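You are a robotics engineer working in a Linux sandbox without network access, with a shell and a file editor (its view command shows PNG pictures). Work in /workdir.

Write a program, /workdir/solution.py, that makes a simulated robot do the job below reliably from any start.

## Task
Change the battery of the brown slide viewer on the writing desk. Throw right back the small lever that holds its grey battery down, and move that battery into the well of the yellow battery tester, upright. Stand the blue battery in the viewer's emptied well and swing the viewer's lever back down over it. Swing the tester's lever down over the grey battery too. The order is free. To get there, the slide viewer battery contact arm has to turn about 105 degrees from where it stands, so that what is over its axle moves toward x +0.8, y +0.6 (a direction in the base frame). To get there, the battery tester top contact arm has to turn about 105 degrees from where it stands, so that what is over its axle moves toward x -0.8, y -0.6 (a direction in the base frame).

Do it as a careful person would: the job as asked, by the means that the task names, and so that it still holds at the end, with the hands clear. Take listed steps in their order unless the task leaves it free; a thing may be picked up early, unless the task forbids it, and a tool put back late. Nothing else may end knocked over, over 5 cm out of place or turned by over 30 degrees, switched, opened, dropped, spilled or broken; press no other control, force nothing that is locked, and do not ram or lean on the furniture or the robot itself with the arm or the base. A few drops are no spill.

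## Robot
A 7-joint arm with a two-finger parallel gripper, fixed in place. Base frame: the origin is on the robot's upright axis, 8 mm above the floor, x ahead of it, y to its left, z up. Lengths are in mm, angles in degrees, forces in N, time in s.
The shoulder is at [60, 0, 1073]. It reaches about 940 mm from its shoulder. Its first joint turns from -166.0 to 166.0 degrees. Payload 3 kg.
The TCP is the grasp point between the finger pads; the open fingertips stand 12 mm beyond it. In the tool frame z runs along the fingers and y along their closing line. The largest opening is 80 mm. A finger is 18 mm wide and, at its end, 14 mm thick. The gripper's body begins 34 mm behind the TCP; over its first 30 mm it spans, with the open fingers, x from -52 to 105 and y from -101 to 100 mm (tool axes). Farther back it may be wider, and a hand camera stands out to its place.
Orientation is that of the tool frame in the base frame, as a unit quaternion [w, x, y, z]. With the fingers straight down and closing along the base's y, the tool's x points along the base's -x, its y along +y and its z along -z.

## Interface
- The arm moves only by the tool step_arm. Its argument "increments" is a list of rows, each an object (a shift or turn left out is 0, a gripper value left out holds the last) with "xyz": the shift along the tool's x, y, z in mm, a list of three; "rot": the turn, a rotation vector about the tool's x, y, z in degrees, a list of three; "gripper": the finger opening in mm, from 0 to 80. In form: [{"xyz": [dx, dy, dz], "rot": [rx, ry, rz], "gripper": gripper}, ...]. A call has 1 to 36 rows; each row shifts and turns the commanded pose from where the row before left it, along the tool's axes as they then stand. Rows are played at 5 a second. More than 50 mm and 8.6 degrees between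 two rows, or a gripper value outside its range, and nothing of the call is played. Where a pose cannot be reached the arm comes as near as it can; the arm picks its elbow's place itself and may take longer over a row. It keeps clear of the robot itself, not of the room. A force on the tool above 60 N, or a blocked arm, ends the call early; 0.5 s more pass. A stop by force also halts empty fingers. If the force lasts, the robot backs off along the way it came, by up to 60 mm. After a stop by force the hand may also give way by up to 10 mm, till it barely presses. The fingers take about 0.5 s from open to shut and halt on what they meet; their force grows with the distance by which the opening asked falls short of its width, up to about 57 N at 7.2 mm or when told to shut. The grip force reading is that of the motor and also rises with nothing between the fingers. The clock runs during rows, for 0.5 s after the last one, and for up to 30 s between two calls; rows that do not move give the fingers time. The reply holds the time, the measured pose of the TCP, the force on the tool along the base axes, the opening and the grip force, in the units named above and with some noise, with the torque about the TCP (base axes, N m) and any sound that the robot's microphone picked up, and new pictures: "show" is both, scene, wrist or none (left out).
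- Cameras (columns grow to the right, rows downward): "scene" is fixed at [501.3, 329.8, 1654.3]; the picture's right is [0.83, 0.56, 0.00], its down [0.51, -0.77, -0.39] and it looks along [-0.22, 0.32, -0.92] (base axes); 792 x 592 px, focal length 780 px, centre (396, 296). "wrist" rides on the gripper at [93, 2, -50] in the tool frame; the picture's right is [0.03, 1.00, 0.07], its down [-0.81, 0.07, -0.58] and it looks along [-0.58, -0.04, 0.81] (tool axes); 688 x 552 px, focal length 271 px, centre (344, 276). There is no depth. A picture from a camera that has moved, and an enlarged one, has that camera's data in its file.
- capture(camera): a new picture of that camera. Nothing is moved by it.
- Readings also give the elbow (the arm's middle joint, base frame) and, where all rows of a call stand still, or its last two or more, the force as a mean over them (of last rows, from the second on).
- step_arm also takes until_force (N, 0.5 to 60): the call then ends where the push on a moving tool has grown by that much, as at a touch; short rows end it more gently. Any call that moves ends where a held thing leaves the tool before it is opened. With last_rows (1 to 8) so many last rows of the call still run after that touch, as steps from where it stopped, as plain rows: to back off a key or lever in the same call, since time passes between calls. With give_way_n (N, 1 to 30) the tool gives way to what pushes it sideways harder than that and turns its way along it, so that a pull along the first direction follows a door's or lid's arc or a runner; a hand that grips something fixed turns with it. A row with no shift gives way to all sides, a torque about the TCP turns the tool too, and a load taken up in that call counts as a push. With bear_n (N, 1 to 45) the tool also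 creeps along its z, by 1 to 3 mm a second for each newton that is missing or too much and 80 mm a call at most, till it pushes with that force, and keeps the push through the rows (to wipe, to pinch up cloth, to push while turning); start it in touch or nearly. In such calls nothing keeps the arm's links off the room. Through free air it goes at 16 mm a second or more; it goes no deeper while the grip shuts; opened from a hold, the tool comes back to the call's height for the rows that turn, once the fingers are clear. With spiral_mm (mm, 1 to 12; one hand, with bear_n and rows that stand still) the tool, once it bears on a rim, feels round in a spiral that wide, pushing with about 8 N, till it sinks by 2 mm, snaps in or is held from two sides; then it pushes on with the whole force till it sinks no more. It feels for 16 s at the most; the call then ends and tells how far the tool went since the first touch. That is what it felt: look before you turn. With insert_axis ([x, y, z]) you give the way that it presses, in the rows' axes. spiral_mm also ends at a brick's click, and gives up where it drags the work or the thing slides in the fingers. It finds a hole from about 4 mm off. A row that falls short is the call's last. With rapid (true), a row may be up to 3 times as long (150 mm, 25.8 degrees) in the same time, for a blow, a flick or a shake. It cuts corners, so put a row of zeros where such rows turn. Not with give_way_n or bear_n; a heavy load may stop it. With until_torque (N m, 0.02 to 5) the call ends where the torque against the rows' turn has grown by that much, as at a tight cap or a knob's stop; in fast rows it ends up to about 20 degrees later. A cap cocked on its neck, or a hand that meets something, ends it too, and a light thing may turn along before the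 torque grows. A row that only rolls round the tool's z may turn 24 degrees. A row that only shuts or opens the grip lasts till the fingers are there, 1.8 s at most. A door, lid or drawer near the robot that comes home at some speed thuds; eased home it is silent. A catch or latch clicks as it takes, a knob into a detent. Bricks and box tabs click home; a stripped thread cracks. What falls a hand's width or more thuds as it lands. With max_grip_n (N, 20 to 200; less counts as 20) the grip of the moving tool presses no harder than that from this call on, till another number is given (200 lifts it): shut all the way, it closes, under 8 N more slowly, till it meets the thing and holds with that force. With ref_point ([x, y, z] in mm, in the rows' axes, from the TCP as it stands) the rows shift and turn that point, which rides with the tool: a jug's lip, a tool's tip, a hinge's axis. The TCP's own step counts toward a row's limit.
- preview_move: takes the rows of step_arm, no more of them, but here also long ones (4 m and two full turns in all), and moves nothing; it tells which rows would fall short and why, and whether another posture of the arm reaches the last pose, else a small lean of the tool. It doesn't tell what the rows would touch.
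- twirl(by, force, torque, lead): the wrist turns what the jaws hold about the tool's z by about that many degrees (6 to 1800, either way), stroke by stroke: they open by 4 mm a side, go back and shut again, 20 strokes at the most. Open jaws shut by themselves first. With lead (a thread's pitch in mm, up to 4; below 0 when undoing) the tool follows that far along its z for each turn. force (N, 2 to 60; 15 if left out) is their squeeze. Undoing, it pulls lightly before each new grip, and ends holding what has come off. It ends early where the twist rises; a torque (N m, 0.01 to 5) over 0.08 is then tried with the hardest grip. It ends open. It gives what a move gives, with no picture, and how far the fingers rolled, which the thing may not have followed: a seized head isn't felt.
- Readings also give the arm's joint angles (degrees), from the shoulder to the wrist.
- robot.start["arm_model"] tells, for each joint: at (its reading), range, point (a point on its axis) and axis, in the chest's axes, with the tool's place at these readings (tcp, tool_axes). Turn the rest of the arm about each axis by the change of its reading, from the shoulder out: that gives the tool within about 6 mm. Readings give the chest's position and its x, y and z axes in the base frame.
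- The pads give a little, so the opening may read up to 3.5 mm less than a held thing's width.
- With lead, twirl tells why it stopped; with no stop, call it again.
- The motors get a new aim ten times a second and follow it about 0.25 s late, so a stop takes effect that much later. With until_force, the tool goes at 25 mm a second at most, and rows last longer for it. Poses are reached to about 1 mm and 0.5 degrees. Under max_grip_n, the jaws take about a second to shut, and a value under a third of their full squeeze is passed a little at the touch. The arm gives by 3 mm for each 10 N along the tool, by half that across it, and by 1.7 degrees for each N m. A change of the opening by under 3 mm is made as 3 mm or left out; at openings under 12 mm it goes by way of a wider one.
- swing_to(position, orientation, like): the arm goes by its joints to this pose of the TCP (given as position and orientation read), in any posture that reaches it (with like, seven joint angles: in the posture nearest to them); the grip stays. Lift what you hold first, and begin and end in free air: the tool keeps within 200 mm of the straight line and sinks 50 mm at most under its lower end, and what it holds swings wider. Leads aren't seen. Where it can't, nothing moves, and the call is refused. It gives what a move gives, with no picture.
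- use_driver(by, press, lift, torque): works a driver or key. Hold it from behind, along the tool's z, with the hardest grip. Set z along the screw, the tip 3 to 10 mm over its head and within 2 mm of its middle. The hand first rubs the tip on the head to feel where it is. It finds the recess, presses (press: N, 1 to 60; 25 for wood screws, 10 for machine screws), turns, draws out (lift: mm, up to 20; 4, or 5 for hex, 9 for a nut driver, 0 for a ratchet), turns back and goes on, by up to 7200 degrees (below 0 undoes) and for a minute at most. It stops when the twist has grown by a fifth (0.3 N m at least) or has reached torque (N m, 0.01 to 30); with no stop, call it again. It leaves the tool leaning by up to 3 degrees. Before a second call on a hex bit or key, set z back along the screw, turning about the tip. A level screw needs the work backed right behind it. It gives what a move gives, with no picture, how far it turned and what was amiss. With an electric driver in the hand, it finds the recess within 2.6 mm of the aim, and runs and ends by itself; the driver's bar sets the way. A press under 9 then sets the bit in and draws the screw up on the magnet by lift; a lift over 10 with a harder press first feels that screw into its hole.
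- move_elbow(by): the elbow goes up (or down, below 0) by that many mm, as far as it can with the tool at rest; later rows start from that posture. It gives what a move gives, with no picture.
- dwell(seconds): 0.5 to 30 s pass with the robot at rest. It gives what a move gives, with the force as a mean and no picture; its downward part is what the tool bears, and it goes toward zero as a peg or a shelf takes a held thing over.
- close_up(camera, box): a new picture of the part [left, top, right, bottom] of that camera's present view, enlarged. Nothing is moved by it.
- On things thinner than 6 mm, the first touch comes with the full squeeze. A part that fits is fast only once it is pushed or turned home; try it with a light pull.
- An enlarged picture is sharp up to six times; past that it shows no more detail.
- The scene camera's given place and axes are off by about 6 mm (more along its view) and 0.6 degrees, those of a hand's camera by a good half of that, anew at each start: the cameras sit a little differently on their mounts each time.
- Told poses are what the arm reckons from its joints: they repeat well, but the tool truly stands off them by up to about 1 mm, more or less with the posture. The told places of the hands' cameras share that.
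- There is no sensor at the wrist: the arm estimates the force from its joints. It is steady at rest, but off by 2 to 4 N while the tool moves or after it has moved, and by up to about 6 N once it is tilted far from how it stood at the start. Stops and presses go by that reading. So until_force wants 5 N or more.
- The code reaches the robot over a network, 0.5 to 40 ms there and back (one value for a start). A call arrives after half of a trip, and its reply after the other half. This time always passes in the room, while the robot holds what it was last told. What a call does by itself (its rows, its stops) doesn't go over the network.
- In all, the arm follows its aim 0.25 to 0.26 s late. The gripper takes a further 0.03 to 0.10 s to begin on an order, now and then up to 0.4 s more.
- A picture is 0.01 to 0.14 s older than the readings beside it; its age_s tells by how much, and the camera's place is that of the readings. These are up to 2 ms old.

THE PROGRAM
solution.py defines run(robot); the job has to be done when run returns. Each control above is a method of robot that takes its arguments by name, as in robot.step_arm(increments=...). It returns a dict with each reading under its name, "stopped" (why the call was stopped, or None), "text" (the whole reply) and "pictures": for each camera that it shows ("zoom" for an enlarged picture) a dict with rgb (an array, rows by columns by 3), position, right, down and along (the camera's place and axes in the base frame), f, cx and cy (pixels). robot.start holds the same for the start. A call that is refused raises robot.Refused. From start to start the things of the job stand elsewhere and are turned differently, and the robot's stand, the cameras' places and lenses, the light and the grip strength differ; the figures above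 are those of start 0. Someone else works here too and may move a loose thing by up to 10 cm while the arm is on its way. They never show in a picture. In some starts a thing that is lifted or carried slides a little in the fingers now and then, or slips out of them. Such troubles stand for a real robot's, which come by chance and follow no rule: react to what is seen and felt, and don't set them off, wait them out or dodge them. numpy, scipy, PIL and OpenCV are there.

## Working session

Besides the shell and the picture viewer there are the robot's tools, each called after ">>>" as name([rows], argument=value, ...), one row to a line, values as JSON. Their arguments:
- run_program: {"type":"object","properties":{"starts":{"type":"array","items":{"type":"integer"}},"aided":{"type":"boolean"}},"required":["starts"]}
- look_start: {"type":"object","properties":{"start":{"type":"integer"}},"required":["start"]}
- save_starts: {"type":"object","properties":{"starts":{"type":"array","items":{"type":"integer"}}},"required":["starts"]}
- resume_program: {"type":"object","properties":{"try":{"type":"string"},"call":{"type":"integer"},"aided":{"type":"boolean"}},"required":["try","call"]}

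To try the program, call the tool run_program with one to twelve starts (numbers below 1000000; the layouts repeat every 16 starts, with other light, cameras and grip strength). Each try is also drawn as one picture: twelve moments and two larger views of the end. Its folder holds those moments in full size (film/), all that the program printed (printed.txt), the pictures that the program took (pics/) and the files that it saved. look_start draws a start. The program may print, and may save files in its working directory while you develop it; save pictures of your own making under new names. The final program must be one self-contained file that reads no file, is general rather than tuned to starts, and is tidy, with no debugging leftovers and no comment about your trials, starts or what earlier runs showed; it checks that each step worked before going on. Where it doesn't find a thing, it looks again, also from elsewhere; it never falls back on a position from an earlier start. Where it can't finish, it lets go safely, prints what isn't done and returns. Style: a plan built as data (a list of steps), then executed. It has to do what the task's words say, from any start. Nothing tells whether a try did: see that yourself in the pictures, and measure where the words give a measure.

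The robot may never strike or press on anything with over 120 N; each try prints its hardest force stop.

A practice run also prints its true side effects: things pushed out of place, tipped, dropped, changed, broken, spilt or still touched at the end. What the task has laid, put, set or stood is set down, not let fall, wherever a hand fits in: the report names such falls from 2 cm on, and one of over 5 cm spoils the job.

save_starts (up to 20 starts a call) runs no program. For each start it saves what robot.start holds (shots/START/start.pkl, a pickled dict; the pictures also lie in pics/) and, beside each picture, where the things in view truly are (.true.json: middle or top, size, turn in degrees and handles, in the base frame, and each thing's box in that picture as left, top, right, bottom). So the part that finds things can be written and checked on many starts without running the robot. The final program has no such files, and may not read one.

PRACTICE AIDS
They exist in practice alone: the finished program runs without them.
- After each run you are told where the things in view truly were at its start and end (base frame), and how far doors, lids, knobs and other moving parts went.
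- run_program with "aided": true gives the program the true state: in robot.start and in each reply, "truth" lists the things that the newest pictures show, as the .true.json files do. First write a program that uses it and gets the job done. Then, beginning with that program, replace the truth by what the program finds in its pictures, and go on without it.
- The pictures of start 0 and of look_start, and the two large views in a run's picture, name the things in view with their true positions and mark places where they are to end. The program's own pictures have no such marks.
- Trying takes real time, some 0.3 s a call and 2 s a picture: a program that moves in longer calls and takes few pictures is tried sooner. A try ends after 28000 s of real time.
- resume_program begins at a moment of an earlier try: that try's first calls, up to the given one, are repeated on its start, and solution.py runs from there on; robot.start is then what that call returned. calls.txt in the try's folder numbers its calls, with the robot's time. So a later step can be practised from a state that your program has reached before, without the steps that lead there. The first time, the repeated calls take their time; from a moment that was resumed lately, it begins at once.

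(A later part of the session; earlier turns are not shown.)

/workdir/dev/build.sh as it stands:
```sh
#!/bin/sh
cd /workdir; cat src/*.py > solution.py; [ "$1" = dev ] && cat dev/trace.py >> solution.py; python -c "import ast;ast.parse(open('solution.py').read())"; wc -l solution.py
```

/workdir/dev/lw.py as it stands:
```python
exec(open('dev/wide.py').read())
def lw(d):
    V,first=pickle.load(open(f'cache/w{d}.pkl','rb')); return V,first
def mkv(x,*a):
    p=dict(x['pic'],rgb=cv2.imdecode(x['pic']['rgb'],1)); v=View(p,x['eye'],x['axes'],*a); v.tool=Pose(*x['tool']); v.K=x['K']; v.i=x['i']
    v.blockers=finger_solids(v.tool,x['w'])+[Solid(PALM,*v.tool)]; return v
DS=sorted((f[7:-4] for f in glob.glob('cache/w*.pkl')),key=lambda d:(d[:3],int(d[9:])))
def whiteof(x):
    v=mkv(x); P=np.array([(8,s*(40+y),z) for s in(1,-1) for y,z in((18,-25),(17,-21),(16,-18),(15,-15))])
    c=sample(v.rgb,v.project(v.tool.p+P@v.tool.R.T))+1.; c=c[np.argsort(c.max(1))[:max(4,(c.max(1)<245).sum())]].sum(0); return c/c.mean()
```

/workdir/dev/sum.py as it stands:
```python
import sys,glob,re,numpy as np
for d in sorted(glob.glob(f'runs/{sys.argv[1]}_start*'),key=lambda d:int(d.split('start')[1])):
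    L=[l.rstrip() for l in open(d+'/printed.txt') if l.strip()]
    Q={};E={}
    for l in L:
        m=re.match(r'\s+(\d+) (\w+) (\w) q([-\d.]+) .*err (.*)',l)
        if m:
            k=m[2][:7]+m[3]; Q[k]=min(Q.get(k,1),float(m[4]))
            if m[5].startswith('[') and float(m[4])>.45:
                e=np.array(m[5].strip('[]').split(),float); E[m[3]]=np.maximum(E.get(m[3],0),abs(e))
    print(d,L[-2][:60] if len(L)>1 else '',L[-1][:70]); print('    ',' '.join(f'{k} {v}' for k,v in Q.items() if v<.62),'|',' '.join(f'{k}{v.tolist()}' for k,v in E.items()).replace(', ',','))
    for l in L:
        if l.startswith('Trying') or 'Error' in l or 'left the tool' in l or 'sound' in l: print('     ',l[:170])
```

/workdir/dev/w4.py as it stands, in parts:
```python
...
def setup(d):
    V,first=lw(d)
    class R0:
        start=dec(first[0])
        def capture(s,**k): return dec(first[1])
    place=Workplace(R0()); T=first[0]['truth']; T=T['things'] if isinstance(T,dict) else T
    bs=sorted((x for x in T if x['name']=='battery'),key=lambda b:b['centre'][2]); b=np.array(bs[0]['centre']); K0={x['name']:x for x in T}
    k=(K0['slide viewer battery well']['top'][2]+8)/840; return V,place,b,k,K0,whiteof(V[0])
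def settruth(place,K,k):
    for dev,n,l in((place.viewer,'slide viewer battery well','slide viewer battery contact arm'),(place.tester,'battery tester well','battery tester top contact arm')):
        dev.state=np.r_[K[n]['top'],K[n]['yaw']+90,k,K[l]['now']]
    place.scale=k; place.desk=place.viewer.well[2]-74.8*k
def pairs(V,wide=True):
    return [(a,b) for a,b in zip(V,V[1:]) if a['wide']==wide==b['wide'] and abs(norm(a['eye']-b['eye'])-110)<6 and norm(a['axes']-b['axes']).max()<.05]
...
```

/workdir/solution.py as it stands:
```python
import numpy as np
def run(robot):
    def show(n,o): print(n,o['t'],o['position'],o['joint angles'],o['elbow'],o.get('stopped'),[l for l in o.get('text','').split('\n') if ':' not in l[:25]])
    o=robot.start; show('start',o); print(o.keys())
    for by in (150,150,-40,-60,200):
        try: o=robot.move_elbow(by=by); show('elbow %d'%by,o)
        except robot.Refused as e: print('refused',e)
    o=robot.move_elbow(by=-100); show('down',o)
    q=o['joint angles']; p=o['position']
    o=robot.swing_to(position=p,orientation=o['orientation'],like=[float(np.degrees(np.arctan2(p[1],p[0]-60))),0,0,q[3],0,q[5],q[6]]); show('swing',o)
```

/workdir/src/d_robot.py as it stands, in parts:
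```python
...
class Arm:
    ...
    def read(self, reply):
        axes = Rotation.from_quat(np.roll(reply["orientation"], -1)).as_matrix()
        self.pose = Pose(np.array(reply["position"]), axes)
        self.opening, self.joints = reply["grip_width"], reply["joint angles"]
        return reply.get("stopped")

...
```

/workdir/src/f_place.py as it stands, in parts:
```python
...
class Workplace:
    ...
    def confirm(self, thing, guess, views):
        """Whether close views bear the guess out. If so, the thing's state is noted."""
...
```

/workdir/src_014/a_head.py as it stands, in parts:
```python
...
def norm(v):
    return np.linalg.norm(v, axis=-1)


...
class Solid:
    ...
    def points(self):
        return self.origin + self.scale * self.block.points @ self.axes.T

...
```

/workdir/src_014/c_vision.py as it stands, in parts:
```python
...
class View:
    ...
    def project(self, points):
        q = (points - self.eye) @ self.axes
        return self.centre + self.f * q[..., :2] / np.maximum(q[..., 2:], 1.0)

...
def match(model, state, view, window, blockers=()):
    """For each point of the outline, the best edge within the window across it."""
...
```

```bash
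cd /workdir && python - <<'EOF'
import glob,re,numpy as np
for d in ['runs/013_start%d'%i for i in range(16,28)]:
    L=[l.rstrip() for l in open(d+'/printed.txt') if l.strip() and 'call' not in l[:10]]
    for i,l in enumerate(L):
        m=re.match(r'\s+(\d+) (\w+) ([TV]) q([-\d.]+) .* err \[(.*)\]',l)
        if m and abs(float(m[5].split()[-1]))>3.4:
            print(d[-2:]); print('\n'.join(x[:140] for x in L[i-2:i+3]))
EOF
```

```text
20
  43 track T q0.77 [496.6 506.6 732.6] yaw 26.8 k 0.935 ang 26.1 moved 1.1 err [-0.5 -0.2 -1.4 -0.2 -0. ]
  stroke to 13 pitch 0
  44 track T q0.81 [497.  506.9 732.6] yaw 26.8 k 0.935 ang 8.7 moved 0.5 err [-1.4 -0.5 -1.4 -0.2  6.9]
  stroke to -1 pitch 0
  45 track T q0.87 [498.1 507.9 732.6] yaw 26.9 k 0.935 ang 2.0 moved 1.5 err [-0.8  0.3 -1.4 -0.1  0.2]
21
  45 track T q0.88 [448.9 550.3 737.9] yaw 38.4 k 0.934 ang 55.1 moved 0.7 err [-0.5 -0.4 -0.1  0.4  0.5]
  stroke to 27 pitch 0
  46 track T q0.74 [449.3 550.5 738.1] yaw 38.6 k 0.934 ang 31.3 moved 0.5 err [-0.  -0.6  0.1  0.6  6.3]
  stroke to 15 pitch 0
  47 track T q0.75 [449.9 550.5 737.9] yaw 38.5 k 0.934 ang 15.0 moved 0.6 err [-0.4 -0.3 -0.1  0.5 12.9]
21
  46 track T q0.74 [449.3 550.5 738.1] yaw 38.6 k 0.934 ang 31.3 moved 0.5 err [-0.  -0.6  0.1  0.6  6.3]
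  stroke to 15 pitch 0
  47 track T q0.75 [449.9 550.5 737.9] yaw 38.5 k 0.934 ang 15.0 moved 0.6 err [-0.4 -0.3 -0.1  0.5 12.9]
  stroke to -1 pitch 0
  48 track T q0.86 [450.1 552.8 737.8] yaw 38.8 k 0.934 ang 2.2 moved 2.3 err [-0.1 -0.2 -0.2 -0.2  0.3]
23
  43 track T q0.83 [454.8 557.3 734. ] yaw 30.4 k 0.932 ang 26.2 moved 0.7 err [ 0.3 -1.  -0.   0.4 -0.1]
  stroke to 13 pitch 0
  44 track T q0.86 [454.6 557.1 733.8] yaw 30.3 k 0.932 ang 8.7 moved 0.2 err [ 0.1 -1.1 -0.2  0.3  6.7]
  stroke to -1 pitch 0
  45 track T q0.91 [455.3 557.5 733.8] yaw 30.2 k 0.932 ang 2.1 moved 0.8 err [ 0.  -0.6 -0.2  0.2  0.2]
25
  40 track V q0.78 [439.8 589.4 910.9] yaw 39.5 k 1.080 ang 55.3 moved 1.3 err [-0.6 -0.3 -0.1 -0.5  1.5]
  stroke to 27 pitch 0
  41 track V q0.71 [440.1 590.  911.2] yaw 39.1 k 1.080 ang 31.4 moved 0.7 err [-0.7  0.5  0.2  0.1  6. ]
  stroke to 15 pitch 0
  42 track V q0.80 [440.1 590.2 911.2] yaw 38.8 k 1.080 ang 2.3 moved 0.2 err [-0.5 -0.7  0.2 -0.2 -0.1]
```

```bash
cd /workdir && sh dev/build.sh dev && rm -rf src_014 && cp -r src src_016 && cat > dev/w9.py <<'EOF'
import sys; sys.argv=[0,'x']+sys.argv[1:]
exec(open('dev/w4.py').read())
for d in sys.argv[2:]:
    V,place,b,k,K0,w=setup(d); out=[]
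    for a,c in pairs(V,False):
        K=dict(K0,**a['K']); settruth(place,K,k); views=[mkv(a,w),mkv(c,w)]
        for B,t in zip((place.grey,place.blue),sorted(K['bs'],key=lambda t:norm(place.tester.well-t['centre']))):
            if len(K['bs'])==1 and norm(b-t['centre'])<10: B=place.blue
            B.state=np.r_[np.array(t['centre'])-25.15*k*Z,Z,k]
        th=min((t for t in place.things if t.state is not None and not(isinstance(t,Battery) and t.foot[2]>place.desk+10)),key=lambda t:norm(views[0].project(t.points()).mean(0)-views[0].size/2))
        out.append('%s %s'%(th.name[-6:],place.confirm(th,th.state,views)))
    print(d,out)
EOF
python dev/w9.py 013_start16 013_start22
```

```text
1442 solution.py
013_start16 ['tester True', 'viewer True', 'viewer True', 'tester True', 'viewer True', 'tester True', 'viewer True', 'attery True', 'viewer True', 'viewer True', 'tester True', 'tester True', 'viewer True']
013_start22 ['tester True', 'viewer True', 'viewer True', 'tester True', 'viewer True', 'tester True', 'viewer True', 'attery True', 'viewer True', 'viewer True', 'tester True', 'tester True', 'viewer True']
```

>>> run_program(starts=[17,18,27,33,49,28,29,30,31,32], aided=true)

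```text
start 17: the program ran to its end; ended at 338 s after 299 calls; force stops 0; side effects: none; picture: runs/016_start17/film.png
truly, at the start (base frame, mm): slide viewer battery contact arm middle [400.0, 700.0, 828.0], turned to 2.3 degrees (shut 0.0, open 110.0); battery middle [401.0, 701.0, 800.0], turned -32.0 degrees; battery tester well top [491.0, 579.0, 733.0], turned -58.0 degrees; battery tester top contact arm middle [512.0, 593.0, 802.0], turned to 110.0 degrees (shut 0.0, open 110.0); battery middle [272.0, 721.0, 730.0], turned -60.0 degrees; slide viewer battery well top [401.0, 701.0, 777.0], turned -32.0 degrees; slide viewer light button middle [329.0, 655.0, 812.0], slid to -0.0 (shut 0.0, open 3.0)
truly, at the end (base frame, mm): slide viewer battery contact arm middle [404.0, 706.0, 828.0], turned to 2.0 degrees (shut 0.0, open 110.0); battery middle [492.0, 579.0, 756.0], turned -77.0 degrees; battery tester well top [493.0, 580.0, 733.0], turned -59.0 degrees; battery tester top contact arm middle [492.0, 579.0, 784.0], turned to 1.6 degrees (shut 0.0, open 110.0); battery middle [405.0, 704.0, 800.0], turned 43.0 degrees; slide viewer battery well top [405.0, 707.0, 777.0], turned -31.0 degrees; slide viewer light button middle [333.0, 661.0, 812.0], slid to -0.0 (shut 0.0, open 3.0)
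truly, parts that move: slide viewer battery contact arm turns from 0 (shut) to 110 (open) degrees: 2.3 at the start, 1.4 to 110 on the way, 2 at the end; battery tester top contact arm turns from 0 (shut) to 110 (open) degrees: 110 at the start, 0.8 to 110 on the way, 1.6 at the end; slide viewer light button slides from 0 (shut) to 3 (open) mm: -0 at the start, -0 to -0 on the way, -0 at the end; battery tester test button slides from 0 (shut) to 3 (open) mm: -0 at the start, -0 to -0 on the way, -0 at the end; adding machine zero button slides from 0 (shut) to 3 (open) mm: -0 at the start, -0 to -0 on the way, -0 at the end; adding machine plus button slides from 0 (shut) to 3 (open) mm: -0 at the start, -0 to -0 on the way, -0 at the end; adding machine three button slides from 0 (shut) to 3 (open) mm: -0 at the start, -0 to -0 on the way, -0 at the end; adding machine minus button slides from 0 (shut) to 3 (open) mm: -0 at the start, -0 to -0 on the way, -0 at the end

start 18: the program ran to its end; ended at 316 s after 284 calls; force stops 0; side effects: none; picture: runs/016_start18/film.png
truly, at the start (base frame, mm): slide viewer battery contact arm middle [452.0, 620.0, 852.0], turned to 1.7 degrees (shut 0.0, open 110.0); battery middle [453.0, 621.0, 823.0], turned -42.0 degrees; battery tester well top [499.0, 486.0, 754.0], turned -64.0 degrees; battery tester top contact arm middle [523.0, 498.0, 825.0], turned to 110.0 degrees (shut 0.0, open 110.0); battery middle [239.0, 718.0, 752.0], turned 69.0 degrees; slide viewer battery well top [453.0, 621.0, 799.0], turned -42.0 degrees; slide viewer light button middle [372.0, 587.0, 835.0], slid to -0.0 (shut 0.0, open 3.0); battery tester test button middle [443.0, 458.0, 756.0], slid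 to -0.0 (shut 0.0, open 3.0); slide viewer middle [391.0, 609.0, 788.0], turned -42.0 degrees; battery tester middle [473.0, 473.0, 765.0], turned -64.0 degrees
truly, at the end (base frame, mm): slide viewer battery contact arm middle [459.0, 623.0, 852.0], turned to 1.5 degrees (shut 0.0, open 110.0); battery middle [503.0, 488.0, 778.0], turned -82.0 degrees; battery tester well top [503.0, 488.0, 754.0], turned -64.0 degrees; battery tester top contact arm middle [502.0, 487.0, 807.0], turned to 1.8 degrees (shut 0.0, open 110.0); battery middle [459.0, 622.0, 823.0], turned 30.0 degrees; slide viewer battery well top [460.0, 624.0, 799.0], turned -42.0 degrees; slide viewer light button middle [379.0, 591.0, 835.0], slid to -0.0 (shut 0.0, open 3.0); battery tester test button middle [446.0, 460.0, 756.0], slid to -0.0 (shut 0.0, open 3.0); slide viewer middle [398.0, 612.0, 788.0], turned -42.0 degrees; battery tester middle [477.0, 475.0, 765.0], turned -64.0 degrees
truly, parts that move: slide viewer battery contact arm turns from 0 (shut) to 110 (open) degrees: 1.7 at the start, 0.4 to 110 on the way, 1.5 at the end; battery tester top contact arm turns from 0 (shut) to 110 (open) degrees: 110 at the start, 0.1 to 110 on the way, 1.8 at the end; slide viewer light button slides from 0 (shut) to 3 (open) mm: -0 at the start, -0 to -0 on the way, -0 at the end; battery tester test button slides from 0 (shut) to 3 (open) mm: -0 at the start, -0 to -0 on the way, -0 at the end; adding machine plus button slides from 0 (shut) to 3 (open) mm: -0 at the start, -0 to -0 on the way, -0 at the end; adding machine zero button slides from 0 (shut) to 3 (open) mm: -0 at the start, -0 to -0 on the way, -0 at the end; adding machine three button slides from 0 (shut) to 3 (open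) mm: -0 at the start, -0 to -0 on the way, -0 at the end; adding machine two button slides from 0 (shut) to 3 (open) mm: -0 at the start, -0 to -0 on the way, -0 at the end

start 27: the program ran to its end; ended at 293 s after 276 calls; force stops 0; side effects: none; picture: runs/016_start27/film.png
truly, at the start (base frame, mm): slide viewer battery contact arm middle [395.0, 611.0, 918.0], turned to 2.4 degrees (shut 0.0, open 110.0); battery middle [395.0, 612.0, 887.0], turned -36.0 degrees; battery tester well top [480.0, 497.0, 813.0], turned -34.0 degrees; television stand middle [-449.0, 1581.0, 309.0], turned -41.0 degrees; battery tester top contact arm middle [496.0, 521.0, 889.0], turned to 110.0 degrees (shut 0.0, open 110.0); battery middle [174.0, 614.0, 810.0], turned -36.0 degrees; slide viewer battery well top [396.0, 612.0, 862.0], turned -36.0 degrees
truly, at the end (base frame, mm): slide viewer battery contact arm middle [396.0, 614.0, 918.0], turned to 2.5 degrees (shut 0.0, open 110.0); battery middle [479.0, 500.0, 839.0], turned -54.0 degrees; battery tester well top [479.0, 500.0, 813.0], turned -34.0 degrees; television stand middle [-449.0, 1581.0, 309.0], turned -41.0 degrees; battery tester top contact arm middle [478.0, 499.0, 869.0], turned to 2.1 degrees (shut 0.0, open 110.0); battery middle [397.0, 615.0, 887.0], turned -18.0 degrees; slide viewer battery well top [396.0, 615.0, 862.0], turned -35.0 degrees
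truly, parts that move: slide viewer battery contact arm turns from 0 (shut) to 110 (open) degrees: 2.4 at the start, 0.6 to 110 on the way, 2.5 at the end; battery tester top contact arm turns from 0 (shut) to 110 (open) degrees: 110 at the start, 0.3 to 110 on the way, 2.1 at the end; slide viewer light button slides from 0 (shut) to 3 (open) mm: -0 at the start, -0 to -0 on the way, -0 at the end; battery tester test button slides from 0 (shut) to 3 (open) mm: -0 at the start, -0 to -0 on the way, -0 at the end; adding machine plus button slides from 0 (shut) to 3 (open) mm: -0 at the start, -0 to -0 on the way, -0 at the end; adding machine three button slides from 0 (shut) to 3 (open) mm: -0 at the start, -0 to -0 on the way, -0 at the end; adding machine zero button slides from 0 (shut) to 3 (open) mm: -0 at the start, -0 to -0 on the way, -0 at the end; adding machine two button slides from 0 (shut) to 3 (open) mm: -0 at the start, -0 to -0 on the way, -0 at the end

start 33: the program ran to its end; ended at 325 s after 291 calls; force stops 0; side effects: none; picture: runs/016_start33/film.png
truly, at the start (base frame, mm): slide viewer battery contact arm middle [400.0, 700.0, 828.0], turned to 2.2 degrees (shut 0.0, open 110.0); battery middle [401.0, 701.0, 800.0], turned -32.0 degrees; battery tester well top [491.0, 579.0, 733.0], turned -58.0 degrees; battery tester top contact arm middle [512.0, 593.0, 802.0], turned to 110.0 degrees (shut 0.0, open 110.0); battery middle [272.0, 721.0, 730.0], turned -60.0 degrees; slide viewer battery well top [401.0, 701.0, 777.0], turned -32.0 degrees
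truly, at the end (base frame, mm): slide viewer battery contact arm middle [402.0, 701.0, 828.0], turned to 1.9 degrees (shut 0.0, open 110.0); battery middle [492.0, 580.0, 756.0], turned -70.0 degrees; battery tester well top [493.0, 581.0, 733.0], turned -58.0 degrees; battery tester top contact arm middle [492.0, 580.0, 784.0], turned to 1.8 degrees (shut 0.0, open 110.0); battery middle [401.0, 700.0, 800.0], turned 49.0 degrees; slide viewer battery well top [403.0, 702.0, 777.0], turned -32.0 degrees
truly, parts that move: slide viewer battery contact arm turns from 0 (shut) to 110 (open) degrees: 2.2 at the start, 0.8 to 110 on the way, 1.9 at the end; battery tester top contact arm turns from 0 (shut) to 110 (open) degrees: 110 at the start, 0.7 to 110 on the way, 1.8 at the end; battery tester test button slides from 0 (shut) to 3 (open) mm: -0 at the start, -0 to -0 on the way, -0 at the end; slide viewer light button slides from 0 (shut) to 3 (open) mm: -0 at the start, -0 to -0 on the way, -0 at the end; adding machine plus button slides from 0 (shut) to 3 (open) mm: -0 at the start, -0 to -0 on the way, -0 at the end; adding machine three button slides from 0 (shut) to 3 (open) mm: -0 at the start, -0 to -0 on the way, -0 at the end; adding machine minus button slides from 0 (shut) to 3 (open) mm: -0 at the start, -0 to -0 on the way, -0 at the end; adding machine zero button slides from 0 (shut) to 3 (open) mm: -0 at the start, -0 to -0 on the way, -0 at the end

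start 49: the program ran to its end; ended at 405 s after 360 calls; force stops 0; side effects: none; picture: runs/016_start49/film.png
truly, at the start (base frame, mm): slide viewer battery contact arm middle [400.0, 700.0, 828.0], turned to 2.4 degrees (shut 0.0, open 110.0); battery middle [401.0, 701.0, 800.0], turned -32.0 degrees; battery tester well top [491.0, 579.0, 733.0], turned -58.0 degrees; battery tester top contact arm middle [512.0, 593.0, 802.0], turned to 110.0 degrees (shut 0.0, open 110.0); battery middle [272.0, 721.0, 730.0], turned -60.0 degrees; slide viewer battery well top [401.0, 701.0, 777.0], turned -32.0 degrees; battery tester test button middle [438.0, 546.0, 735.0], slid to -0.0 (shut 0.0, open 3.0)
truly, at the end (base frame, mm): slide viewer battery contact arm middle [405.0, 705.0, 828.0], turned to 2.1 degrees (shut 0.0, open 110.0); battery middle [493.0, 581.0, 756.0], turned -77.0 degrees; battery tester well top [494.0, 581.0, 733.0], turned -58.0 degrees; battery tester top contact arm middle [493.0, 581.0, 784.0], turned to 2.3 degrees (shut 0.0, open 110.0); battery middle [405.0, 705.0, 800.0], turned 16.0 degrees; slide viewer battery well top [405.0, 706.0, 777.0], turned -32.0 degrees; battery tester test button middle [441.0, 549.0, 735.0], slid to -0.0 (shut 0.0, open 3.0)
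truly, parts that move: slide viewer battery contact arm turns from 0 (shut) to 110 (open) degrees: 2.4 at the start, 1 to 110 on the way, 2.1 at the end; battery tester top contact arm turns from 0 (shut) to 110 (open) degrees: 110 at the start, 0.9 to 110 on the way, 2.3 at the end; battery tester test button slides from 0 (shut) to 3 (open) mm: -0 at the start, -0 to -0 on the way, -0 at the end; slide viewer light button slides from 0 (shut) to 3 (open) mm: -0 at the start, -0 to -0 on the way, -0 at the end; adding machine plus button slides from 0 (shut) to 3 (open) mm: -0 at the start, -0 to -0 on the way, -0 at the end; adding machine three button slides from 0 (shut) to 3 (open) mm: -0 at the start, -0 to -0 on the way, -0 at the end; adding machine zero button slides from 0 (shut) to 3 (open) mm: -0 at the start, -0 to -0 on the way, -0 at the end; adding machine two button slides from 0 (shut) to 3 (open) mm: -0 at the start, -0 to -0 on the way, -0 at the end

start 28: the program ran to its end; ended at 294 s after 285 calls; force stops 0; side effects: none; picture: runs/016_start28/film.png
truly, at the start (base frame, mm): slide viewer battery contact arm middle [465.0, 658.0, 838.0], turned to 2.2 degrees (shut 0.0, open 110.0); battery middle [466.0, 659.0, 810.0], turned -49.0 degrees; battery tester well top [540.0, 563.0, 742.0], turned -33.0 degrees; television stand middle [-249.0, 1598.0, 280.0], turned -44.0 degrees; battery tester top contact arm middle [555.0, 584.0, 811.0], turned to 110.0 degrees (shut 0.0, open 110.0); battery middle [263.0, 680.0, 739.0], turned -148.0 degrees; slide viewer battery well top [466.0, 659.0, 786.0], turned -49.0 degrees; slide viewer light button middle [383.0, 636.0, 821.0], slid to -0.0 (shut 0.0, open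 3.0); battery tester test button middle [506.0, 510.0, 743.0], slid to -0.0 (shut 0.0, open 3.0); slide viewer middle [405.0, 655.0, 775.0], turned -49.0 degrees; battery tester middle [524.0, 538.0, 752.0], turned -33.0 degrees; adding machine zero button middle [480.0, 755.0, 755.0], slid to -0.0 (shut 0.0, open 3.0); rubber stamp middle [645.0, 613.0, 752.0], turned -44.0 degrees; adding machine plus button middle [587.0, 702.0, 755.0], slid to -0.0 (shut 0.0, open 3.0); adding machine three button middle [560.0, 729.0, 755.0], slid to -0.0 (shut 0.0, open 3.0)
truly, at the end (base frame, mm): slide viewer battery contact arm middle [472.0, 663.0, 838.0], turned to 1.8 degrees (shut 0.0, open 110.0); battery middle [539.0, 563.0, 765.0], turned -28.0 degrees; battery tester well top [541.0, 564.0, 742.0], turned -34.0 degrees; television stand middle [-249.0, 1598.0, 280.0], turned -44.0 degrees; battery tester top contact arm middle [540.0, 563.0, 793.0], turned to 1.8 degrees (shut 0.0, open 110.0); battery middle [472.0, 662.0, 810.0], turned -141.0 degrees; slide viewer battery well top [473.0, 664.0, 786.0], turned -49.0 degrees; slide viewer light button middle [390.0, 641.0, 821.0], slid to -0.0 (shut 0.0, open 3.0); battery tester test button middle [506.0, 512.0, 743.0], slid to -0.0 (shut 0.0, open 3.0); slide viewer middle [411.0, 660.0, 775.0], turned -49.0 degrees; battery tester middle [525.0, 540.0, 752.0], turned -34.0 degrees; adding machine zero button middle [480.0, 755.0, 755.0], slid to -0.0 (shut 0.0, open 3.0); rubber stamp middle [645.0, 613.0, 752.0], turned -44.0 degrees; adding machine plus button middle [587.0, 702.0, 755.0], slid to -0.0 (shut 0.0, open 3.0); adding machine three button middle [560.0, 729.0, 755.0], slid to -0.0 (shut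 0.0, open 3.0)
truly, parts that move: slide viewer battery contact arm turns from 0 (shut) to 110 (open) degrees: 2.2 at the start, 0.6 to 110 on the way, 1.8 at the end; battery tester top contact arm turns from 0 (shut) to 110 (open) degrees: 110 at the start, 0.7 to 110 on the way, 1.8 at the end; slide viewer light button slides from 0 (shut) to 3 (open) mm: -0 at the start, -0 to -0 on the way, -0 at the end; battery tester test button slides from 0 (shut) to 3 (open) mm: -0 at the start, -0 to -0 on the way, -0 at the end; adding machine zero button slides from 0 (shut) to 3 (open) mm: -0 at the start, -0 to -0 on the way, -0 at the end; adding machine plus button slides from 0 (shut) to 3 (open) mm: -0 at the start, -0 to -0 on the way, -0 at the end; adding machine three button slides from 0 (shut) to 3 (open) mm: -0 at the start, -0 to -0 on the way, -0 at the end; writing desk pencil drawer slides from 0 (shut) to 272 (open) mm: 0 at the start, 0 to 0 on the way, 0 at the end

start 29: the program ran to its end; ended at 290 s after 276 calls; force stops 0; side effects: none; picture: runs/016_start29/film.png
truly, at the start (base frame, mm): slide viewer battery contact arm middle [442.0, 570.0, 818.0], turned to 1.7 degrees (shut 0.0, open 110.0); battery middle [443.0, 570.0, 791.0], turned -50.0 degrees; battery tester well top [515.0, 449.0, 724.0], turned -66.0 degrees; television stand middle [-195.0, 1548.0, 270.0], turned -49.0 degrees; battery tester top contact arm middle [538.0, 460.0, 792.0], turned to 110.0 degrees (shut 0.0, open 110.0); battery middle [235.0, 593.0, 721.0], turned 114.0 degrees; slide viewer battery well top [443.0, 570.0, 767.0], turned -50.0 degrees; slide viewer light button middle [361.0, 550.0, 802.0], slid to -0.0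 (shut 0.0, open 3.0)
truly, at the end (base frame, mm): slide viewer battery contact arm middle [446.0, 574.0, 818.0], turned to 1.6 degrees (shut 0.0, open 110.0); battery middle [513.0, 451.0, 747.0], turned -66.0 degrees; battery tester well top [515.0, 452.0, 724.0], turned -66.0 degrees; television stand middle [-195.0, 1548.0, 270.0], turned -49.0 degrees; battery tester top contact arm middle [514.0, 451.0, 774.0], turned to 1.4 degrees (shut 0.0, open 110.0); battery middle [446.0, 574.0, 791.0], turned 116.0 degrees; slide viewer battery well top [447.0, 574.0, 767.0], turned -51.0 degrees; slide viewer light button middle [364.0, 555.0, 802.0], slid to -0.0 (shut 0.0, open 3.0)
truly, parts that move: slide viewer battery contact arm turns from 0 (shut) to 110 (open) degrees: 1.7 at the start, 0.3 to 110 on the way, 1.6 at the end; battery tester top contact arm turns from 0 (shut) to 110 (open) degrees: 110 at the start, 0.2 to 110 on the way, 1.4 at the end; slide viewer light button slides from 0 (shut) to 3 (open) mm: -0 at the start, -0 to -0 on the way, -0 at the end; battery tester test button slides from 0 (shut) to 3 (open) mm: -0 at the start, -0 to -0 on the way, -0 at the end; adding machine zero button slides from 0 (shut) to 3 (open) mm: -0 at the start, -0 to -0 on the way, -0 at the end; adding machine three button slides from 0 (shut) to 3 (open) mm: -0 at the start, -0 to -0 on the way, -0 at the end; adding machine two button slides from 0 (shut) to 3 (open) mm: -0 at the start, -0 to -0 on the way, -0 at the end; adding machine plus button slides from 0 (shut) to 3 (open) mm: -0 at the start, -0 to -0 on the way, -0 at the end

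start 30: the program ran to its end; ended at 281 s after 276 calls; force stops 0; side effects: none; picture: runs/016_start30/film.png
truly, at the start (base frame, mm): slide viewer battery contact arm middle [352.0, 653.0, 930.0], turned to 2.3 degrees (shut 0.0, open 110.0); battery middle [353.0, 654.0, 899.0], turned -49.0 degrees; battery tester well top [449.0, 519.0, 823.0], turned -41.0 degrees; television stand middle [-493.0, 1632.0, 315.0], turned -41.0 degrees; battery tester top contact arm middle [468.0, 541.0, 900.0], turned to 110.0 degrees (shut 0.0, open 110.0); battery middle [160.0, 787.0, 821.0], turned 168.0 degrees; slide viewer battery well top [353.0, 654.0, 872.0], turned -49.0 degrees
truly, at the end (base frame, mm): slide viewer battery contact arm middle [353.0, 654.0, 929.0], turned to 2.0 degrees (shut 0.0, open 110.0); battery middle [452.0, 518.0, 850.0], turned -41.0 degrees; battery tester well top [452.0, 518.0, 823.0], turned -41.0 degrees; television stand middle [-493.0, 1632.0, 315.0], turned -41.0 degrees; battery tester top contact arm middle [451.0, 517.0, 880.0], turned to 1.7 degrees (shut 0.0, open 110.0); battery middle [353.0, 653.0, 899.0], turned 120.0 degrees; slide viewer battery well top [354.0, 655.0, 872.0], turned -49.0 degrees
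truly, parts that move: slide viewer battery contact arm turns from 0 (shut) to 110 (open) degrees: 2.3 at the start, 0.8 to 110 on the way, 2 at the end; battery tester top contact arm turns from 0 (shut) to 110 (open) degrees: 110 at the start, 0.7 to 110 on the way, 1.7 at the end; slide viewer light button slides from 0 (shut) to 3 (open) mm: -0 at the start, -0 to -0 on the way, -0 at the end; battery tester test button slides from 0 (shut) to 3 (open) mm: -0 at the start, -0 to -0 on the way, -0 at the end; adding machine zero button slides from 0 (shut) to 3 (open) mm: -0 at the start, -0 to -0 on the way, -0 at the end; adding machine one button slides from 0 (shut) to 3 (open) mm: -0 at the start, -0 to -0 on the way, -0 at the end; adding machine two button slides from 0 (shut) to 3 (open) mm: -0 at the start, -0 to -0 on the way, -0 at the end; adding machine plus button slides from 0 (shut) to 3 (open) mm: -0 at the start, -0 to -0 on the way, -0 at the end

start 31: the program ran to its end; ended at 440 s after 438 calls; force stops 0; side effects: none; picture: runs/016_start31/film.png
truly, at the start (base frame, mm): slide viewer battery contact arm middle [505.0, 554.0, 908.0], turned to 2.3 degrees (shut 0.0, open 110.0); battery middle [506.0, 555.0, 877.0], turned -57.0 degrees; battery tester well top [587.0, 426.0, 803.0], turned -62.0 degrees; battery tester top contact arm middle [612.0, 439.0, 879.0], turned to 110.0 degrees (shut 0.0, open 110.0); battery middle [341.0, 707.0, 800.0], turned 168.0 degrees; slide viewer battery well top [506.0, 555.0, 851.0], turned -57.0 degrees; slide viewer light button middle [414.0, 544.0, 889.0], slid to -0.0 (shut 0.0, open 3.0); battery tester test button middle [527.0, 394.0, 805.0], slid to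 -0.0 (shut 0.0, open 3.0); slide viewer middle [440.0, 561.0, 839.0], turned -57.0 degrees; battery tester middle [559.0, 411.0, 815.0], turned -62.0 degrees
truly, at the end (base frame, mm): slide viewer battery contact arm middle [519.0, 566.0, 907.0], turned to 2.0 degrees (shut 0.0, open 110.0); battery middle [587.0, 427.0, 829.0], turned -63.0 degrees; battery tester well top [588.0, 428.0, 803.0], turned -63.0 degrees; battery tester top contact arm middle [587.0, 427.0, 859.0], turned to 2.0 degrees (shut 0.0, open 110.0); battery middle [518.0, 566.0, 877.0], turned -166.0 degrees; slide viewer battery well top [521.0, 566.0, 851.0], turned -59.0 degrees; slide viewer light button middle [427.0, 558.0, 889.0], slid to -0.0 (shut 0.0, open 3.0); battery tester test button middle [528.0, 397.0, 805.0], slid to -0.0 (shut 0.0, open 3.0); slide viewer middle [454.0, 574.0, 839.0], turned -59.0 degrees; battery tester middle [560.0, 414.0, 815.0], turned -63.0 degrees
truly, parts that move: slide viewer battery contact arm turns from 0 (shut) to 110 (open) degrees: 2.3 at the start, 1 to 110 on the way, 2 at the end; battery tester top contact arm turns from 0 (shut) to 110 (open) degrees: 110 at the start, 0.9 to 110 on the way, 2 at the end; slide viewer light button slides from 0 (shut) to 3 (open) mm: -0 at the start, -0 to -0 on the way, -0 at the end; battery tester test button slides from 0 (shut) to 3 (open) mm: -0 at the start, -0 to -0 on the way, -0 at the end; adding machine plus button slides from 0 (shut) to 3 (open) mm: -0 at the start, -0 to -0 on the way, -0 at the end; adding machine zero button slides from 0 (shut) to 3 (open) mm: -0 at the start, -0 to -0 on the way, -0 at the end; adding machine three button slides from 0 (shut) to 3 (open) mm: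 -0 at the start, -0 to -0 on the way, -0 at the end; adding machine two button slides from 0 (shut) to 3 (open) mm: -0 at the start, -0 to -0 on the way, -0 at the end

start 32: the program ran to its end; ended at 279 s after 277 calls; force stops 0; side effects: none; picture: runs/016_start32/film.png
truly, at the start (base frame, mm): slide viewer battery contact arm middle [472.0, 648.0, 846.0], turned to 2.4 degrees (shut 0.0, open 110.0); battery middle [473.0, 649.0, 817.0], turned -55.0 degrees; battery tester well top [549.0, 535.0, 748.0], turned -53.0 degrees; television stand middle [-191.0, 1646.0, 280.0], turned -48.0 degrees; battery tester top contact arm middle [571.0, 551.0, 819.0], turned to 110.0 degrees (shut 0.0, open 110.0); battery middle [225.0, 739.0, 745.0], turned -47.0 degrees; slide viewer battery well top [473.0, 649.0, 793.0], turned -55.0 degrees; battery tester test button middle [499.0, 497.0, 750.0], slid to -0.0 (shut 0.0, open 3.0)
truly, at the end (base frame, mm): slide viewer battery contact arm middle [478.0, 653.0, 846.0], turned to 2.3 degrees (shut 0.0, open 110.0); battery middle [550.0, 538.0, 772.0], turned -53.0 degrees; battery tester well top [552.0, 538.0, 748.0], turned -53.0 degrees; television stand middle [-191.0, 1646.0, 280.0], turned -48.0 degrees; battery tester top contact arm middle [550.0, 538.0, 800.0], turned to 1.6 degrees (shut 0.0, open 110.0); battery middle [477.0, 654.0, 817.0], turned -82.0 degrees; slide viewer battery well top [479.0, 654.0, 793.0], turned -55.0 degrees; battery tester test button middle [501.0, 500.0, 750.0], slid to -0.0 (shut 0.0, open 3.0)
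truly, parts that move: slide viewer battery contact arm turns from 0 (shut) to 110 (open) degrees: 2.4 at the start, 0.8 to 110 on the way, 2.3 at the end; battery tester top contact arm turns from 0 (shut) to 110 (open) degrees: 110 at the start, 0.4 to 110 on the way, 1.6 at the end; battery tester test button slides from 0 (shut) to 3 (open) mm: -0 at the start, -0 to -0 on the way, -0 at the end; slide viewer light button slides from 0 (shut) to 3 (open) mm: -0 at the start, -0 to -0 on the way, -0 at the end; adding machine zero button slides from 0 (shut) to 3 (open) mm: -0 at the start, -0 to -0 on the way, -0 at the end; adding machine plus button slides from 0 (shut) to 3 (open) mm: -0 at the start, -0 to -0 on the way, -0 at the end; adding machine three button slides from 0 (shut) to 3 (open) mm: -0 at the start, -0 to -0 on the way, -0 at the end; adding machine two button slides from 0 (shut) to 3 (open) mm: -0 at the start, -0 to -0 on the way, -0 at the end
```

```bash
cd /workdir && python dev/sum.py 016 | cut -c1-170; echo; sed -n '/STEP stand the blue/,/STEP swing the v/p' runs/016_start31/printed.txt | grep -v '^ *$' | cut -c1-150 | head -90
```

```text
runs/016_start17 Done. calls 300 pics 81 real 555 cpu 67 t 337.6
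     trackB 0.6 | V[1.8,0.7,0.6,1.1,2.5] B[2.1,1.5,0.7,1.0] H[1.8,1.0,0.5,1.0] T[2.3,0.4,0.5,0.6,1.5]
runs/016_start18 Done. calls 285 pics 75 real 534 cpu 58 t 315.9
      | V[1.9,0.6,0.9,0.5,1.4] B[0.9,1.0,1.5,1.0] H[1.0,0.9,0.6,1.0] T[0.8,0.7,0.5,0.5,7.0]
runs/016_start27 Done. calls 277 pics 74 real 445 cpu 39 t 293.0
      | V[1.5,0.8,0.9,0.7,2.7] B[1.8,0.6,0.8,0.0] H[0.9,0.5,0.7,1.0] T[1.5,0.6,0.6,0.5,1.1]
runs/016_start28 Done. calls 286 pics 76 real 468 cpu 42 t 293.9
     trackV 0.6 | V[1.2,1.4,0.7,0.5,1.6] B[1.3,1.3,1.4,1.0] H[1.1,1.2,0.8,1.0] T[0.8,1.3,0.6,0.3,0.9]
runs/016_start29 Done. calls 277 pics 74 real 443 cpu 49 t 289.9
      | V[1.2,0.9,0.5,1.0,1.2] B[1.5,0.5,0.9,0.0] H[1.0,0.7,0.9,0.0] T[1.6,0.6,0.6,0.8,1.2]
runs/016_start30 Done. calls 277 pics 74 real 427 cpu 39 t 280.7
     trackV 0.61 | V[1.5,0.8,1.9,1.0,1.6] B[1.2,1.2,0.7,1.0] H[1.3,0.9,0.8,1.0] T[0.7,0.6,1.1,0.9,0.7]
runs/016_start31 Done. calls 439 pics 113 real 686 cpu 54 t 440.3
     trackV 0.6 | V[1.5,1.2,0.8,0.6,6.5] B[3.2,1.0,0.8,1.0] H[3.3,0.8,0.6,4.0] T[1.8,1.3,0.5,0.4,1.0]
runs/016_start32 Done. calls 278 pics 74 real 431 cpu 39 t 278.8
     trackV 0.61 | V[0.7,1.0,1.0,0.3,0.5] B[1.2,0.5,1.0,0.0] H[1.9,0.3,0.6,1.0] T[1.2,1.0,0.6,0.3,1.2]
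runs/016_start33 Done. calls 292 pics 78 real 543 cpu 59 t 325.1
      | V[0.7,1.4,0.4,1.0,1.5] B[1.9,1.3,1.1,1.0] H[1.6,1.3,0.7,1.0] T[1.0,1.4,0.6,0.6,1.1]
runs/016_start49 Done. calls 361 pics 99 real 613 cpu 80 t 404.6
     holdH 0.0 | V[1.1,0.9,0.7,0.5,1.7] B[3.1,1.2,1.0,0.0] H[2.8,0.9,0.5,2.0] T[1.0,0.8,0.8,0.3,1.0]
      Trying to stand the blue battery in the viewer: the blue battery has left the fingers

STEP stand the blue battery in the viewer call 122
  26 <genexpr> V q0.87 [508.7 557.2 851. ] yaw 32.2 k 1.028 ang 111.1 moved 0.2 err [-0.2  0.3  0.   0.2  1.1]
  27 <genexpr> V q0.87 [508.7 557.2 851. ] yaw 32.2 k 1.028 ang 111.1 moved 0.0 err [-0.2  0.3  0.   0.2  1.1]
  28 <genexpr> B q0.81 [340.  705.8 774.4] tilt 0.0 moved 1.6 err [-1.5  0.4  0.2  0. ]
  29 <genexpr> B q0.82 [340.1 705.7 774.4] tilt 0.0 moved 0.2 err [-1.5  0.3  0.3  0. ]
  chart clutter 2747 bare 218
  grip yaw 2 pitch 22 open 32 hold [17.9 -0.  44.2] room 13.7  seat 0.0 0
  30 track B q0.79 [340.1 706.6 774.4] tilt 0.0 moved 0.9 err [-0.9 -0.4  0.3  0. ]
  31 track B q0.72 [340.6 706.6 774.3] tilt 0.0 moved 0.5 err [-0.4 -0.4  0.2  0. ]
  32 track B q0.78 [341.5 706.7 774.4] tilt 0.0 moved 1.0 err [ 0.5 -0.3  0.3  0. ]
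    call 150 t 158.7 [340.7, 706.6, 821.8] F [-1.3, -0.7, 2.5] w 13.7 29.4 q4 77.7  []
  0 hold H q0.81 [81.] [341.7 706.4 798.8] tilt 0.2 change [-0.  -0.1  0.3] err [ 0.7  0.5 -0.4  0. ]
  33 track V q0.91 [508.6 556.8 851.2] yaw 32.2 k 1.028 ang 111.0 moved 0.4 err [-0.5  0.1  0.2  0.2  1. ]
  34 track V q0.60 [508.5 557.  851.3] yaw 32.1 k 1.028 ang 111.0 moved 0.3 err [-0.4  0.3  0.3  0.1  1. ]
  0 hold H q0.77 [77.] [508.8 557.5 906.7] tilt 0.3 change [-0.1  0.1 -0.1] err [ 1.4  0.8 -0.5  0. ]
  0 hold H q0.91 [91.] [508.7 557.7 851.3] tilt 0.1 change [-0.   0.  -0.2] err [1.  0.2 0.2 0. ]
    call 167 t 177.6 [508.0, 557.1, 897.1] F [0.4, 0.1, -0.1] w 19.6 0.1 q4 104.6  []
  35 <genexpr> V q0.86 [508.5 556.9 851.5] yaw 32.2 k 1.026 ang 110.7 moved 0.3 err [-0.5  0.2  0.5  0.2  0.7]
  36 <genexpr> V q0.86 [508.5 556.9 851.5] yaw 32.2 k 1.026 ang 110.7 moved 0.1 err [-0.5  0.2  0.5  0.2  0.7]
  37 find_battery B q0.75 [507.4 556.8 851.6] tilt 0.0 moved 1.1 err [-0.7  0.1  0.4  0. ]
STEP swing the viewer's lever down call 175
```

```bash
cd /workdir && sed -n '/STEP swing the v/,$p' runs/016_start31/printed.txt | grep -v '^ *$' | grep -v "call .* F" | grep -v stroke | cut -c1-135 | awk '/STEP/||/ B /||/hold/||/grip/||/genexpr/' | head -50; echo; sed -n '/STEP stand the blue/,/STEP swing the v/p' runs/016_start49/printed.txt | grep -v '^ *$' | cut -c1-150 | grep -v "V q"
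```

```text
STEP swing the viewer's lever down call 175
  38 <genexpr> V q0.86 [508.6 557.  851.4] yaw 32.2 k 1.027 ang 110.8 moved 0.2 err [-0.3  0.3  0.4  0.2  0.8]
  39 <genexpr> V q0.86 [508.6 557.  851.4] yaw 32.2 k 1.027 ang 110.8 moved 0.1 err [-0.3  0.3  0.4  0.2  0.8]
STEP swing the tester's lever down call 218
  47 <genexpr> T q0.77 [585.5 425.5 803.1] yaw 28.0 k 1.028 ang 110.7 moved 0.8 err [-1.6  0.2  0.1  0.   0.7]
  48 <genexpr> T q0.77 [585.5 425.5 803.1] yaw 28.0 k 1.028 ang 110.6 moved 0.0 err [-1.6  0.2  0.1  0.   0.6]
STEP check the tester call 262
  56 <genexpr> T q0.77 [586.9 428.1 803.6] yaw 27.4 k 1.027 ang 2.1 moved 0.5 err [-1.   0.6  0.6  0.4  0.1]
  57 <genexpr> T q0.77 [586.9 428.1 803.6] yaw 27.4 k 1.027 ang 2.1 moved 0.1 err [-1.   0.6  0.6  0.4  0.1]
  58 find_battery B q0.78 [587.2 427.3 802.8] tilt 0.0 moved 1.1 err [ 0.3  0.2 -0.4  1. ]
STEP check the viewer call 269
  59 <genexpr> V q0.80 [510.9 561.2 851.6] yaw 31.5 k 1.027 ang 2.4 moved 0.5 err [-0.9  0.7  0.6  0.5  0.5]
  60 <genexpr> V q0.80 [510.9 561.1 851.6] yaw 31.4 k 1.026 ang 2.4 moved 0.1 err [-0.9  0.7  0.6  0.4  0.5]
  61 find_battery B q0.81 [504.6 558.2 851.3] tilt 7.5 moved 7.0 err [-2.3  0.6 -0.1  1. ]
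  62 <genexpr> V q0.76 [510.9 561.2 850.9] yaw 31.5 k 1.029 ang 2.4 moved 0.7 err [-0.8  0.7 -0.1  0.5  0.5]
  63 <genexpr> V q0.76 [510.9 561.2 850.9] yaw 31.5 k 1.029 ang 2.4 moved 0.1 err [-0.8  0.7 -0.1  0.5  0.5]
  64 <genexpr> V q0.77 [511.2 561.4 851. ] yaw 31.4 k 1.029 ang 2.6 moved 0.3 err [-0.5  0.7  0.   0.4  0.7]
  65 <genexpr> V q0.77 [511.2 561.3 851. ] yaw 31.4 k 1.029 ang 2.6 moved 0.1 err [-0.5  0.7  0.   0.4  0.7]
  66 find_battery B q0.81 [505.1 558.3 851. ] tilt 7.2 moved 6.8 err [-1.9  0.5 -0.4  1. ]
  67 <genexpr> V q0.77 [511.  561.4 851.4] yaw 31.4 k 1.027 ang 2.6 moved 0.5 err [-0.7  0.9  0.4  0.4  0.7]
  68 <genexpr> V q0.77 [511.  561.4 851.4] yaw 31.4 k 1.027 ang 2.6 moved 0.1 err [-0.7  0.9  0.4  0.4  0.7]
  grip yaw 32 pitch 19 open 32 hold [20.9 -0.  42.9] room 3.2  seat -3.0 0
  77 track B q0.77 [507.4 560.3 851.2] tilt 7.2 moved 3.0 err [-2.5  0.9 -0.2  1. ]
  78 track B q0.88 [508.8 560.  851.9] tilt 4.4 moved 1.6 err [-2.7  0.4  0.7  1. ]
  79 track B q0.81 [508.3 559.9 851.8] tilt 4.4 moved 0.5 err [-3.2  0.6  0.6  1. ]
  0 hold H q0.66 [66.] [507.7 560.5 876.6] tilt 4.4 change [-0.1 -0.2  0.1] err [-2.5  0.5  0.4  1. ]
  0 hold H q0.71 [71.] [513.8 563.2 906.3] tilt 0.2 change [-0.1 -0.1 -0. ] err [-2.3  0.5  0.2  4. ]
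  0 hold H q0.75 [75.] [513.7 563.9 869.7] tilt 0.2 change [-0.1  0.4 -0. ] err [-2.7  0.3  0.6  4. ]
  0 hold H q0.64 [64.] [512.6 562.9 905.8] tilt 0.4 change [-0.1  0.2 -0.1] err [-3.3  0.7 -0.3  3. ]
  0 hold H q0.77 [77.] [514.7 564.1 869.7] tilt 0.2 change [ 0.1 -0.5  0.1] err [-2.4  0.4  0.6  3. ]
  0 hold H q0.69 [69.] [512.3 563.2 906.8] tilt 0.2 change [-0.2  0.3 -0.1] err [-2.7  0.6  0.6  3. ]
  0 hold H q0.80 [80.] [510.9 562.9 851.9] tilt 0.2 change [-0.  0.  0.] err [-3.2  0.6 -0.2  3. ]
  84 <genexpr> V q0.84 [513.6 563.4 851.2] yaw 31.7 k 1.027 ang 110.9 moved 0.7 err [-0.2  0.6  0.2 -0.3  0.9]
  85 <genexpr> V q0.85 [513.6 563.4 851.2] yaw 31.7 k 1.027 ang 110.9 moved 0.0 err [-0.1  0.6  0.2 -0.3  0.9]
  86 find_battery B q0.75 [514.  564.6 851.1] tilt 0.0 moved 1.3 err [-0.6  1.  -0.   0. ]
  87 <genexpr> V q0.84 [513.4 563.2 851.4] yaw 31.7 k 1.026 ang 110.9 moved 0.3 err [-0.4  0.5  0.4 -0.3  0.9]
  88 <genexpr> V q0.84 [513.4 563.2 851.4] yaw 31.7 k 1.026 ang 111.0 moved 0.1 err [-0.4  0.5  0.4 -0.3  1. ]

STEP stand the blue battery in the viewer call 149
  30 <genexpr> B q0.72 [271.1 720.2 707. ] tilt 0.0 moved 2.4 err [-1.2 -0.3  0.6  0. ]
  31 <genexpr> B q0.72 [271.1 720.2 706.9] tilt 0.0 moved 0.1 err [-1.2 -0.3  0.5  0. ]
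  chart clutter 2058 bare 190
  grip yaw -202 pitch -30 open 32 hold [-20.1  -0.   34.8] room 3.6  seat -100.0 None
  32 track B q0.64 [272.4 720.6 706.9] tilt 0.0 moved 1.3 err [-0.5  0.   0.5  0. ]
    call 189 t 223.7 [272.3, 720.8, 746.8] F [0.2, 0.3, -1.1] w 12.8 29.7 q4 54.0  []
  0 hold H q0.63 [57. 63.] [272.5 720.4 731.8] tilt 0.1 change [-0.1  0.3  0.1] err [-0.7  0.4  0.4  1. ]
  chart clutter 2920 bare 161
  0 hold H q0.00 [] [189.3 762.6 731.5] tilt 0.0 change [0. 0. 0.] err [ 0.1  0.5 25.1  0. ]
Trying to stand the blue battery in the viewer: the blue battery has left the fingers
    call 205 t 245.5 [188.9, 762.7, 771.5] F [1.4, -0.4, 0.3] w 32.0 0.1 q4 80.3  []
  35 <genexpr> B q0.28 [188.5 761.9 726.7] tilt 0.0 moved 5.0 err [-1.1  0.3 20.3  0. ]
  36 <genexpr> B q0.26 [188.4 762.7 740.7] tilt 0.0 moved 0.5 err [-0.4  0.6 34.3  0. ]
  37 <genexpr> B q0.77 [188.4 762.4 706. ] tilt 0.0 moved 0.1 err [-0.7  0.5 -0.4  0. ]
  38 <genexpr> B q0.77 [188.4 762.4 706. ] tilt 0.0 moved 0.1 err [-0.7  0.5 -0.4  0. ]
  chart clutter 1887 bare 77
  grip yaw 56 pitch 18 open 32 hold [13.3 -0.  41. ] room 10.8  seat -3.1 0
  39 track B q0.78 [188.  762.7 706.1] tilt 0.0 moved 0.4 err [-0.8  0.6 -0.4  0. ]
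  40 track B q0.73 [188.6 763.5 706.3] tilt 0.0 moved 1.0 err [ 0.1  0.6 -0.1  0. ]
  41 track B q0.78 [188.3 764.1 706.7] tilt 0.0 moved 0.8 err [0.5 1.2 0.3 0. ]
    call 234 t 279.4 [188.7, 763.4, 749.2] F [0.1, 2.2, 2.3] w 12.5 29.9 q4 76.8  []
  0 hold H q0.89 [89.] [188.5 763.8 731.1] tilt 0.1 change [-0.1  0.4 -0. ] err [ 0.4  0.9 -0.3  0. ]
  0 hold H q0.86 [86.] [401.2 701.1 831.4] tilt 0.2 change [-0.2 -0.3  0.1] err [ 1.1  0.5 -0.   1. ]
  0 hold H q0.86 [86.] [402.5 703.  777.2] tilt 0.3 change [0.  0.3 0.1] err [ 1.   0.1 -0.3  0. ]
    call 251 t 297.9 [402.4, 702.4, 816.9] F [0.2, 0.7, 0.2] w 20.2 0.1 q4 80.9  []
  46 find_battery B q0.83 [402.1 701.4 776.8] tilt 0.0 moved 0.7 err [-1.   0.5 -0.6  0. ]
STEP swing the viewer's lever down call 259
```

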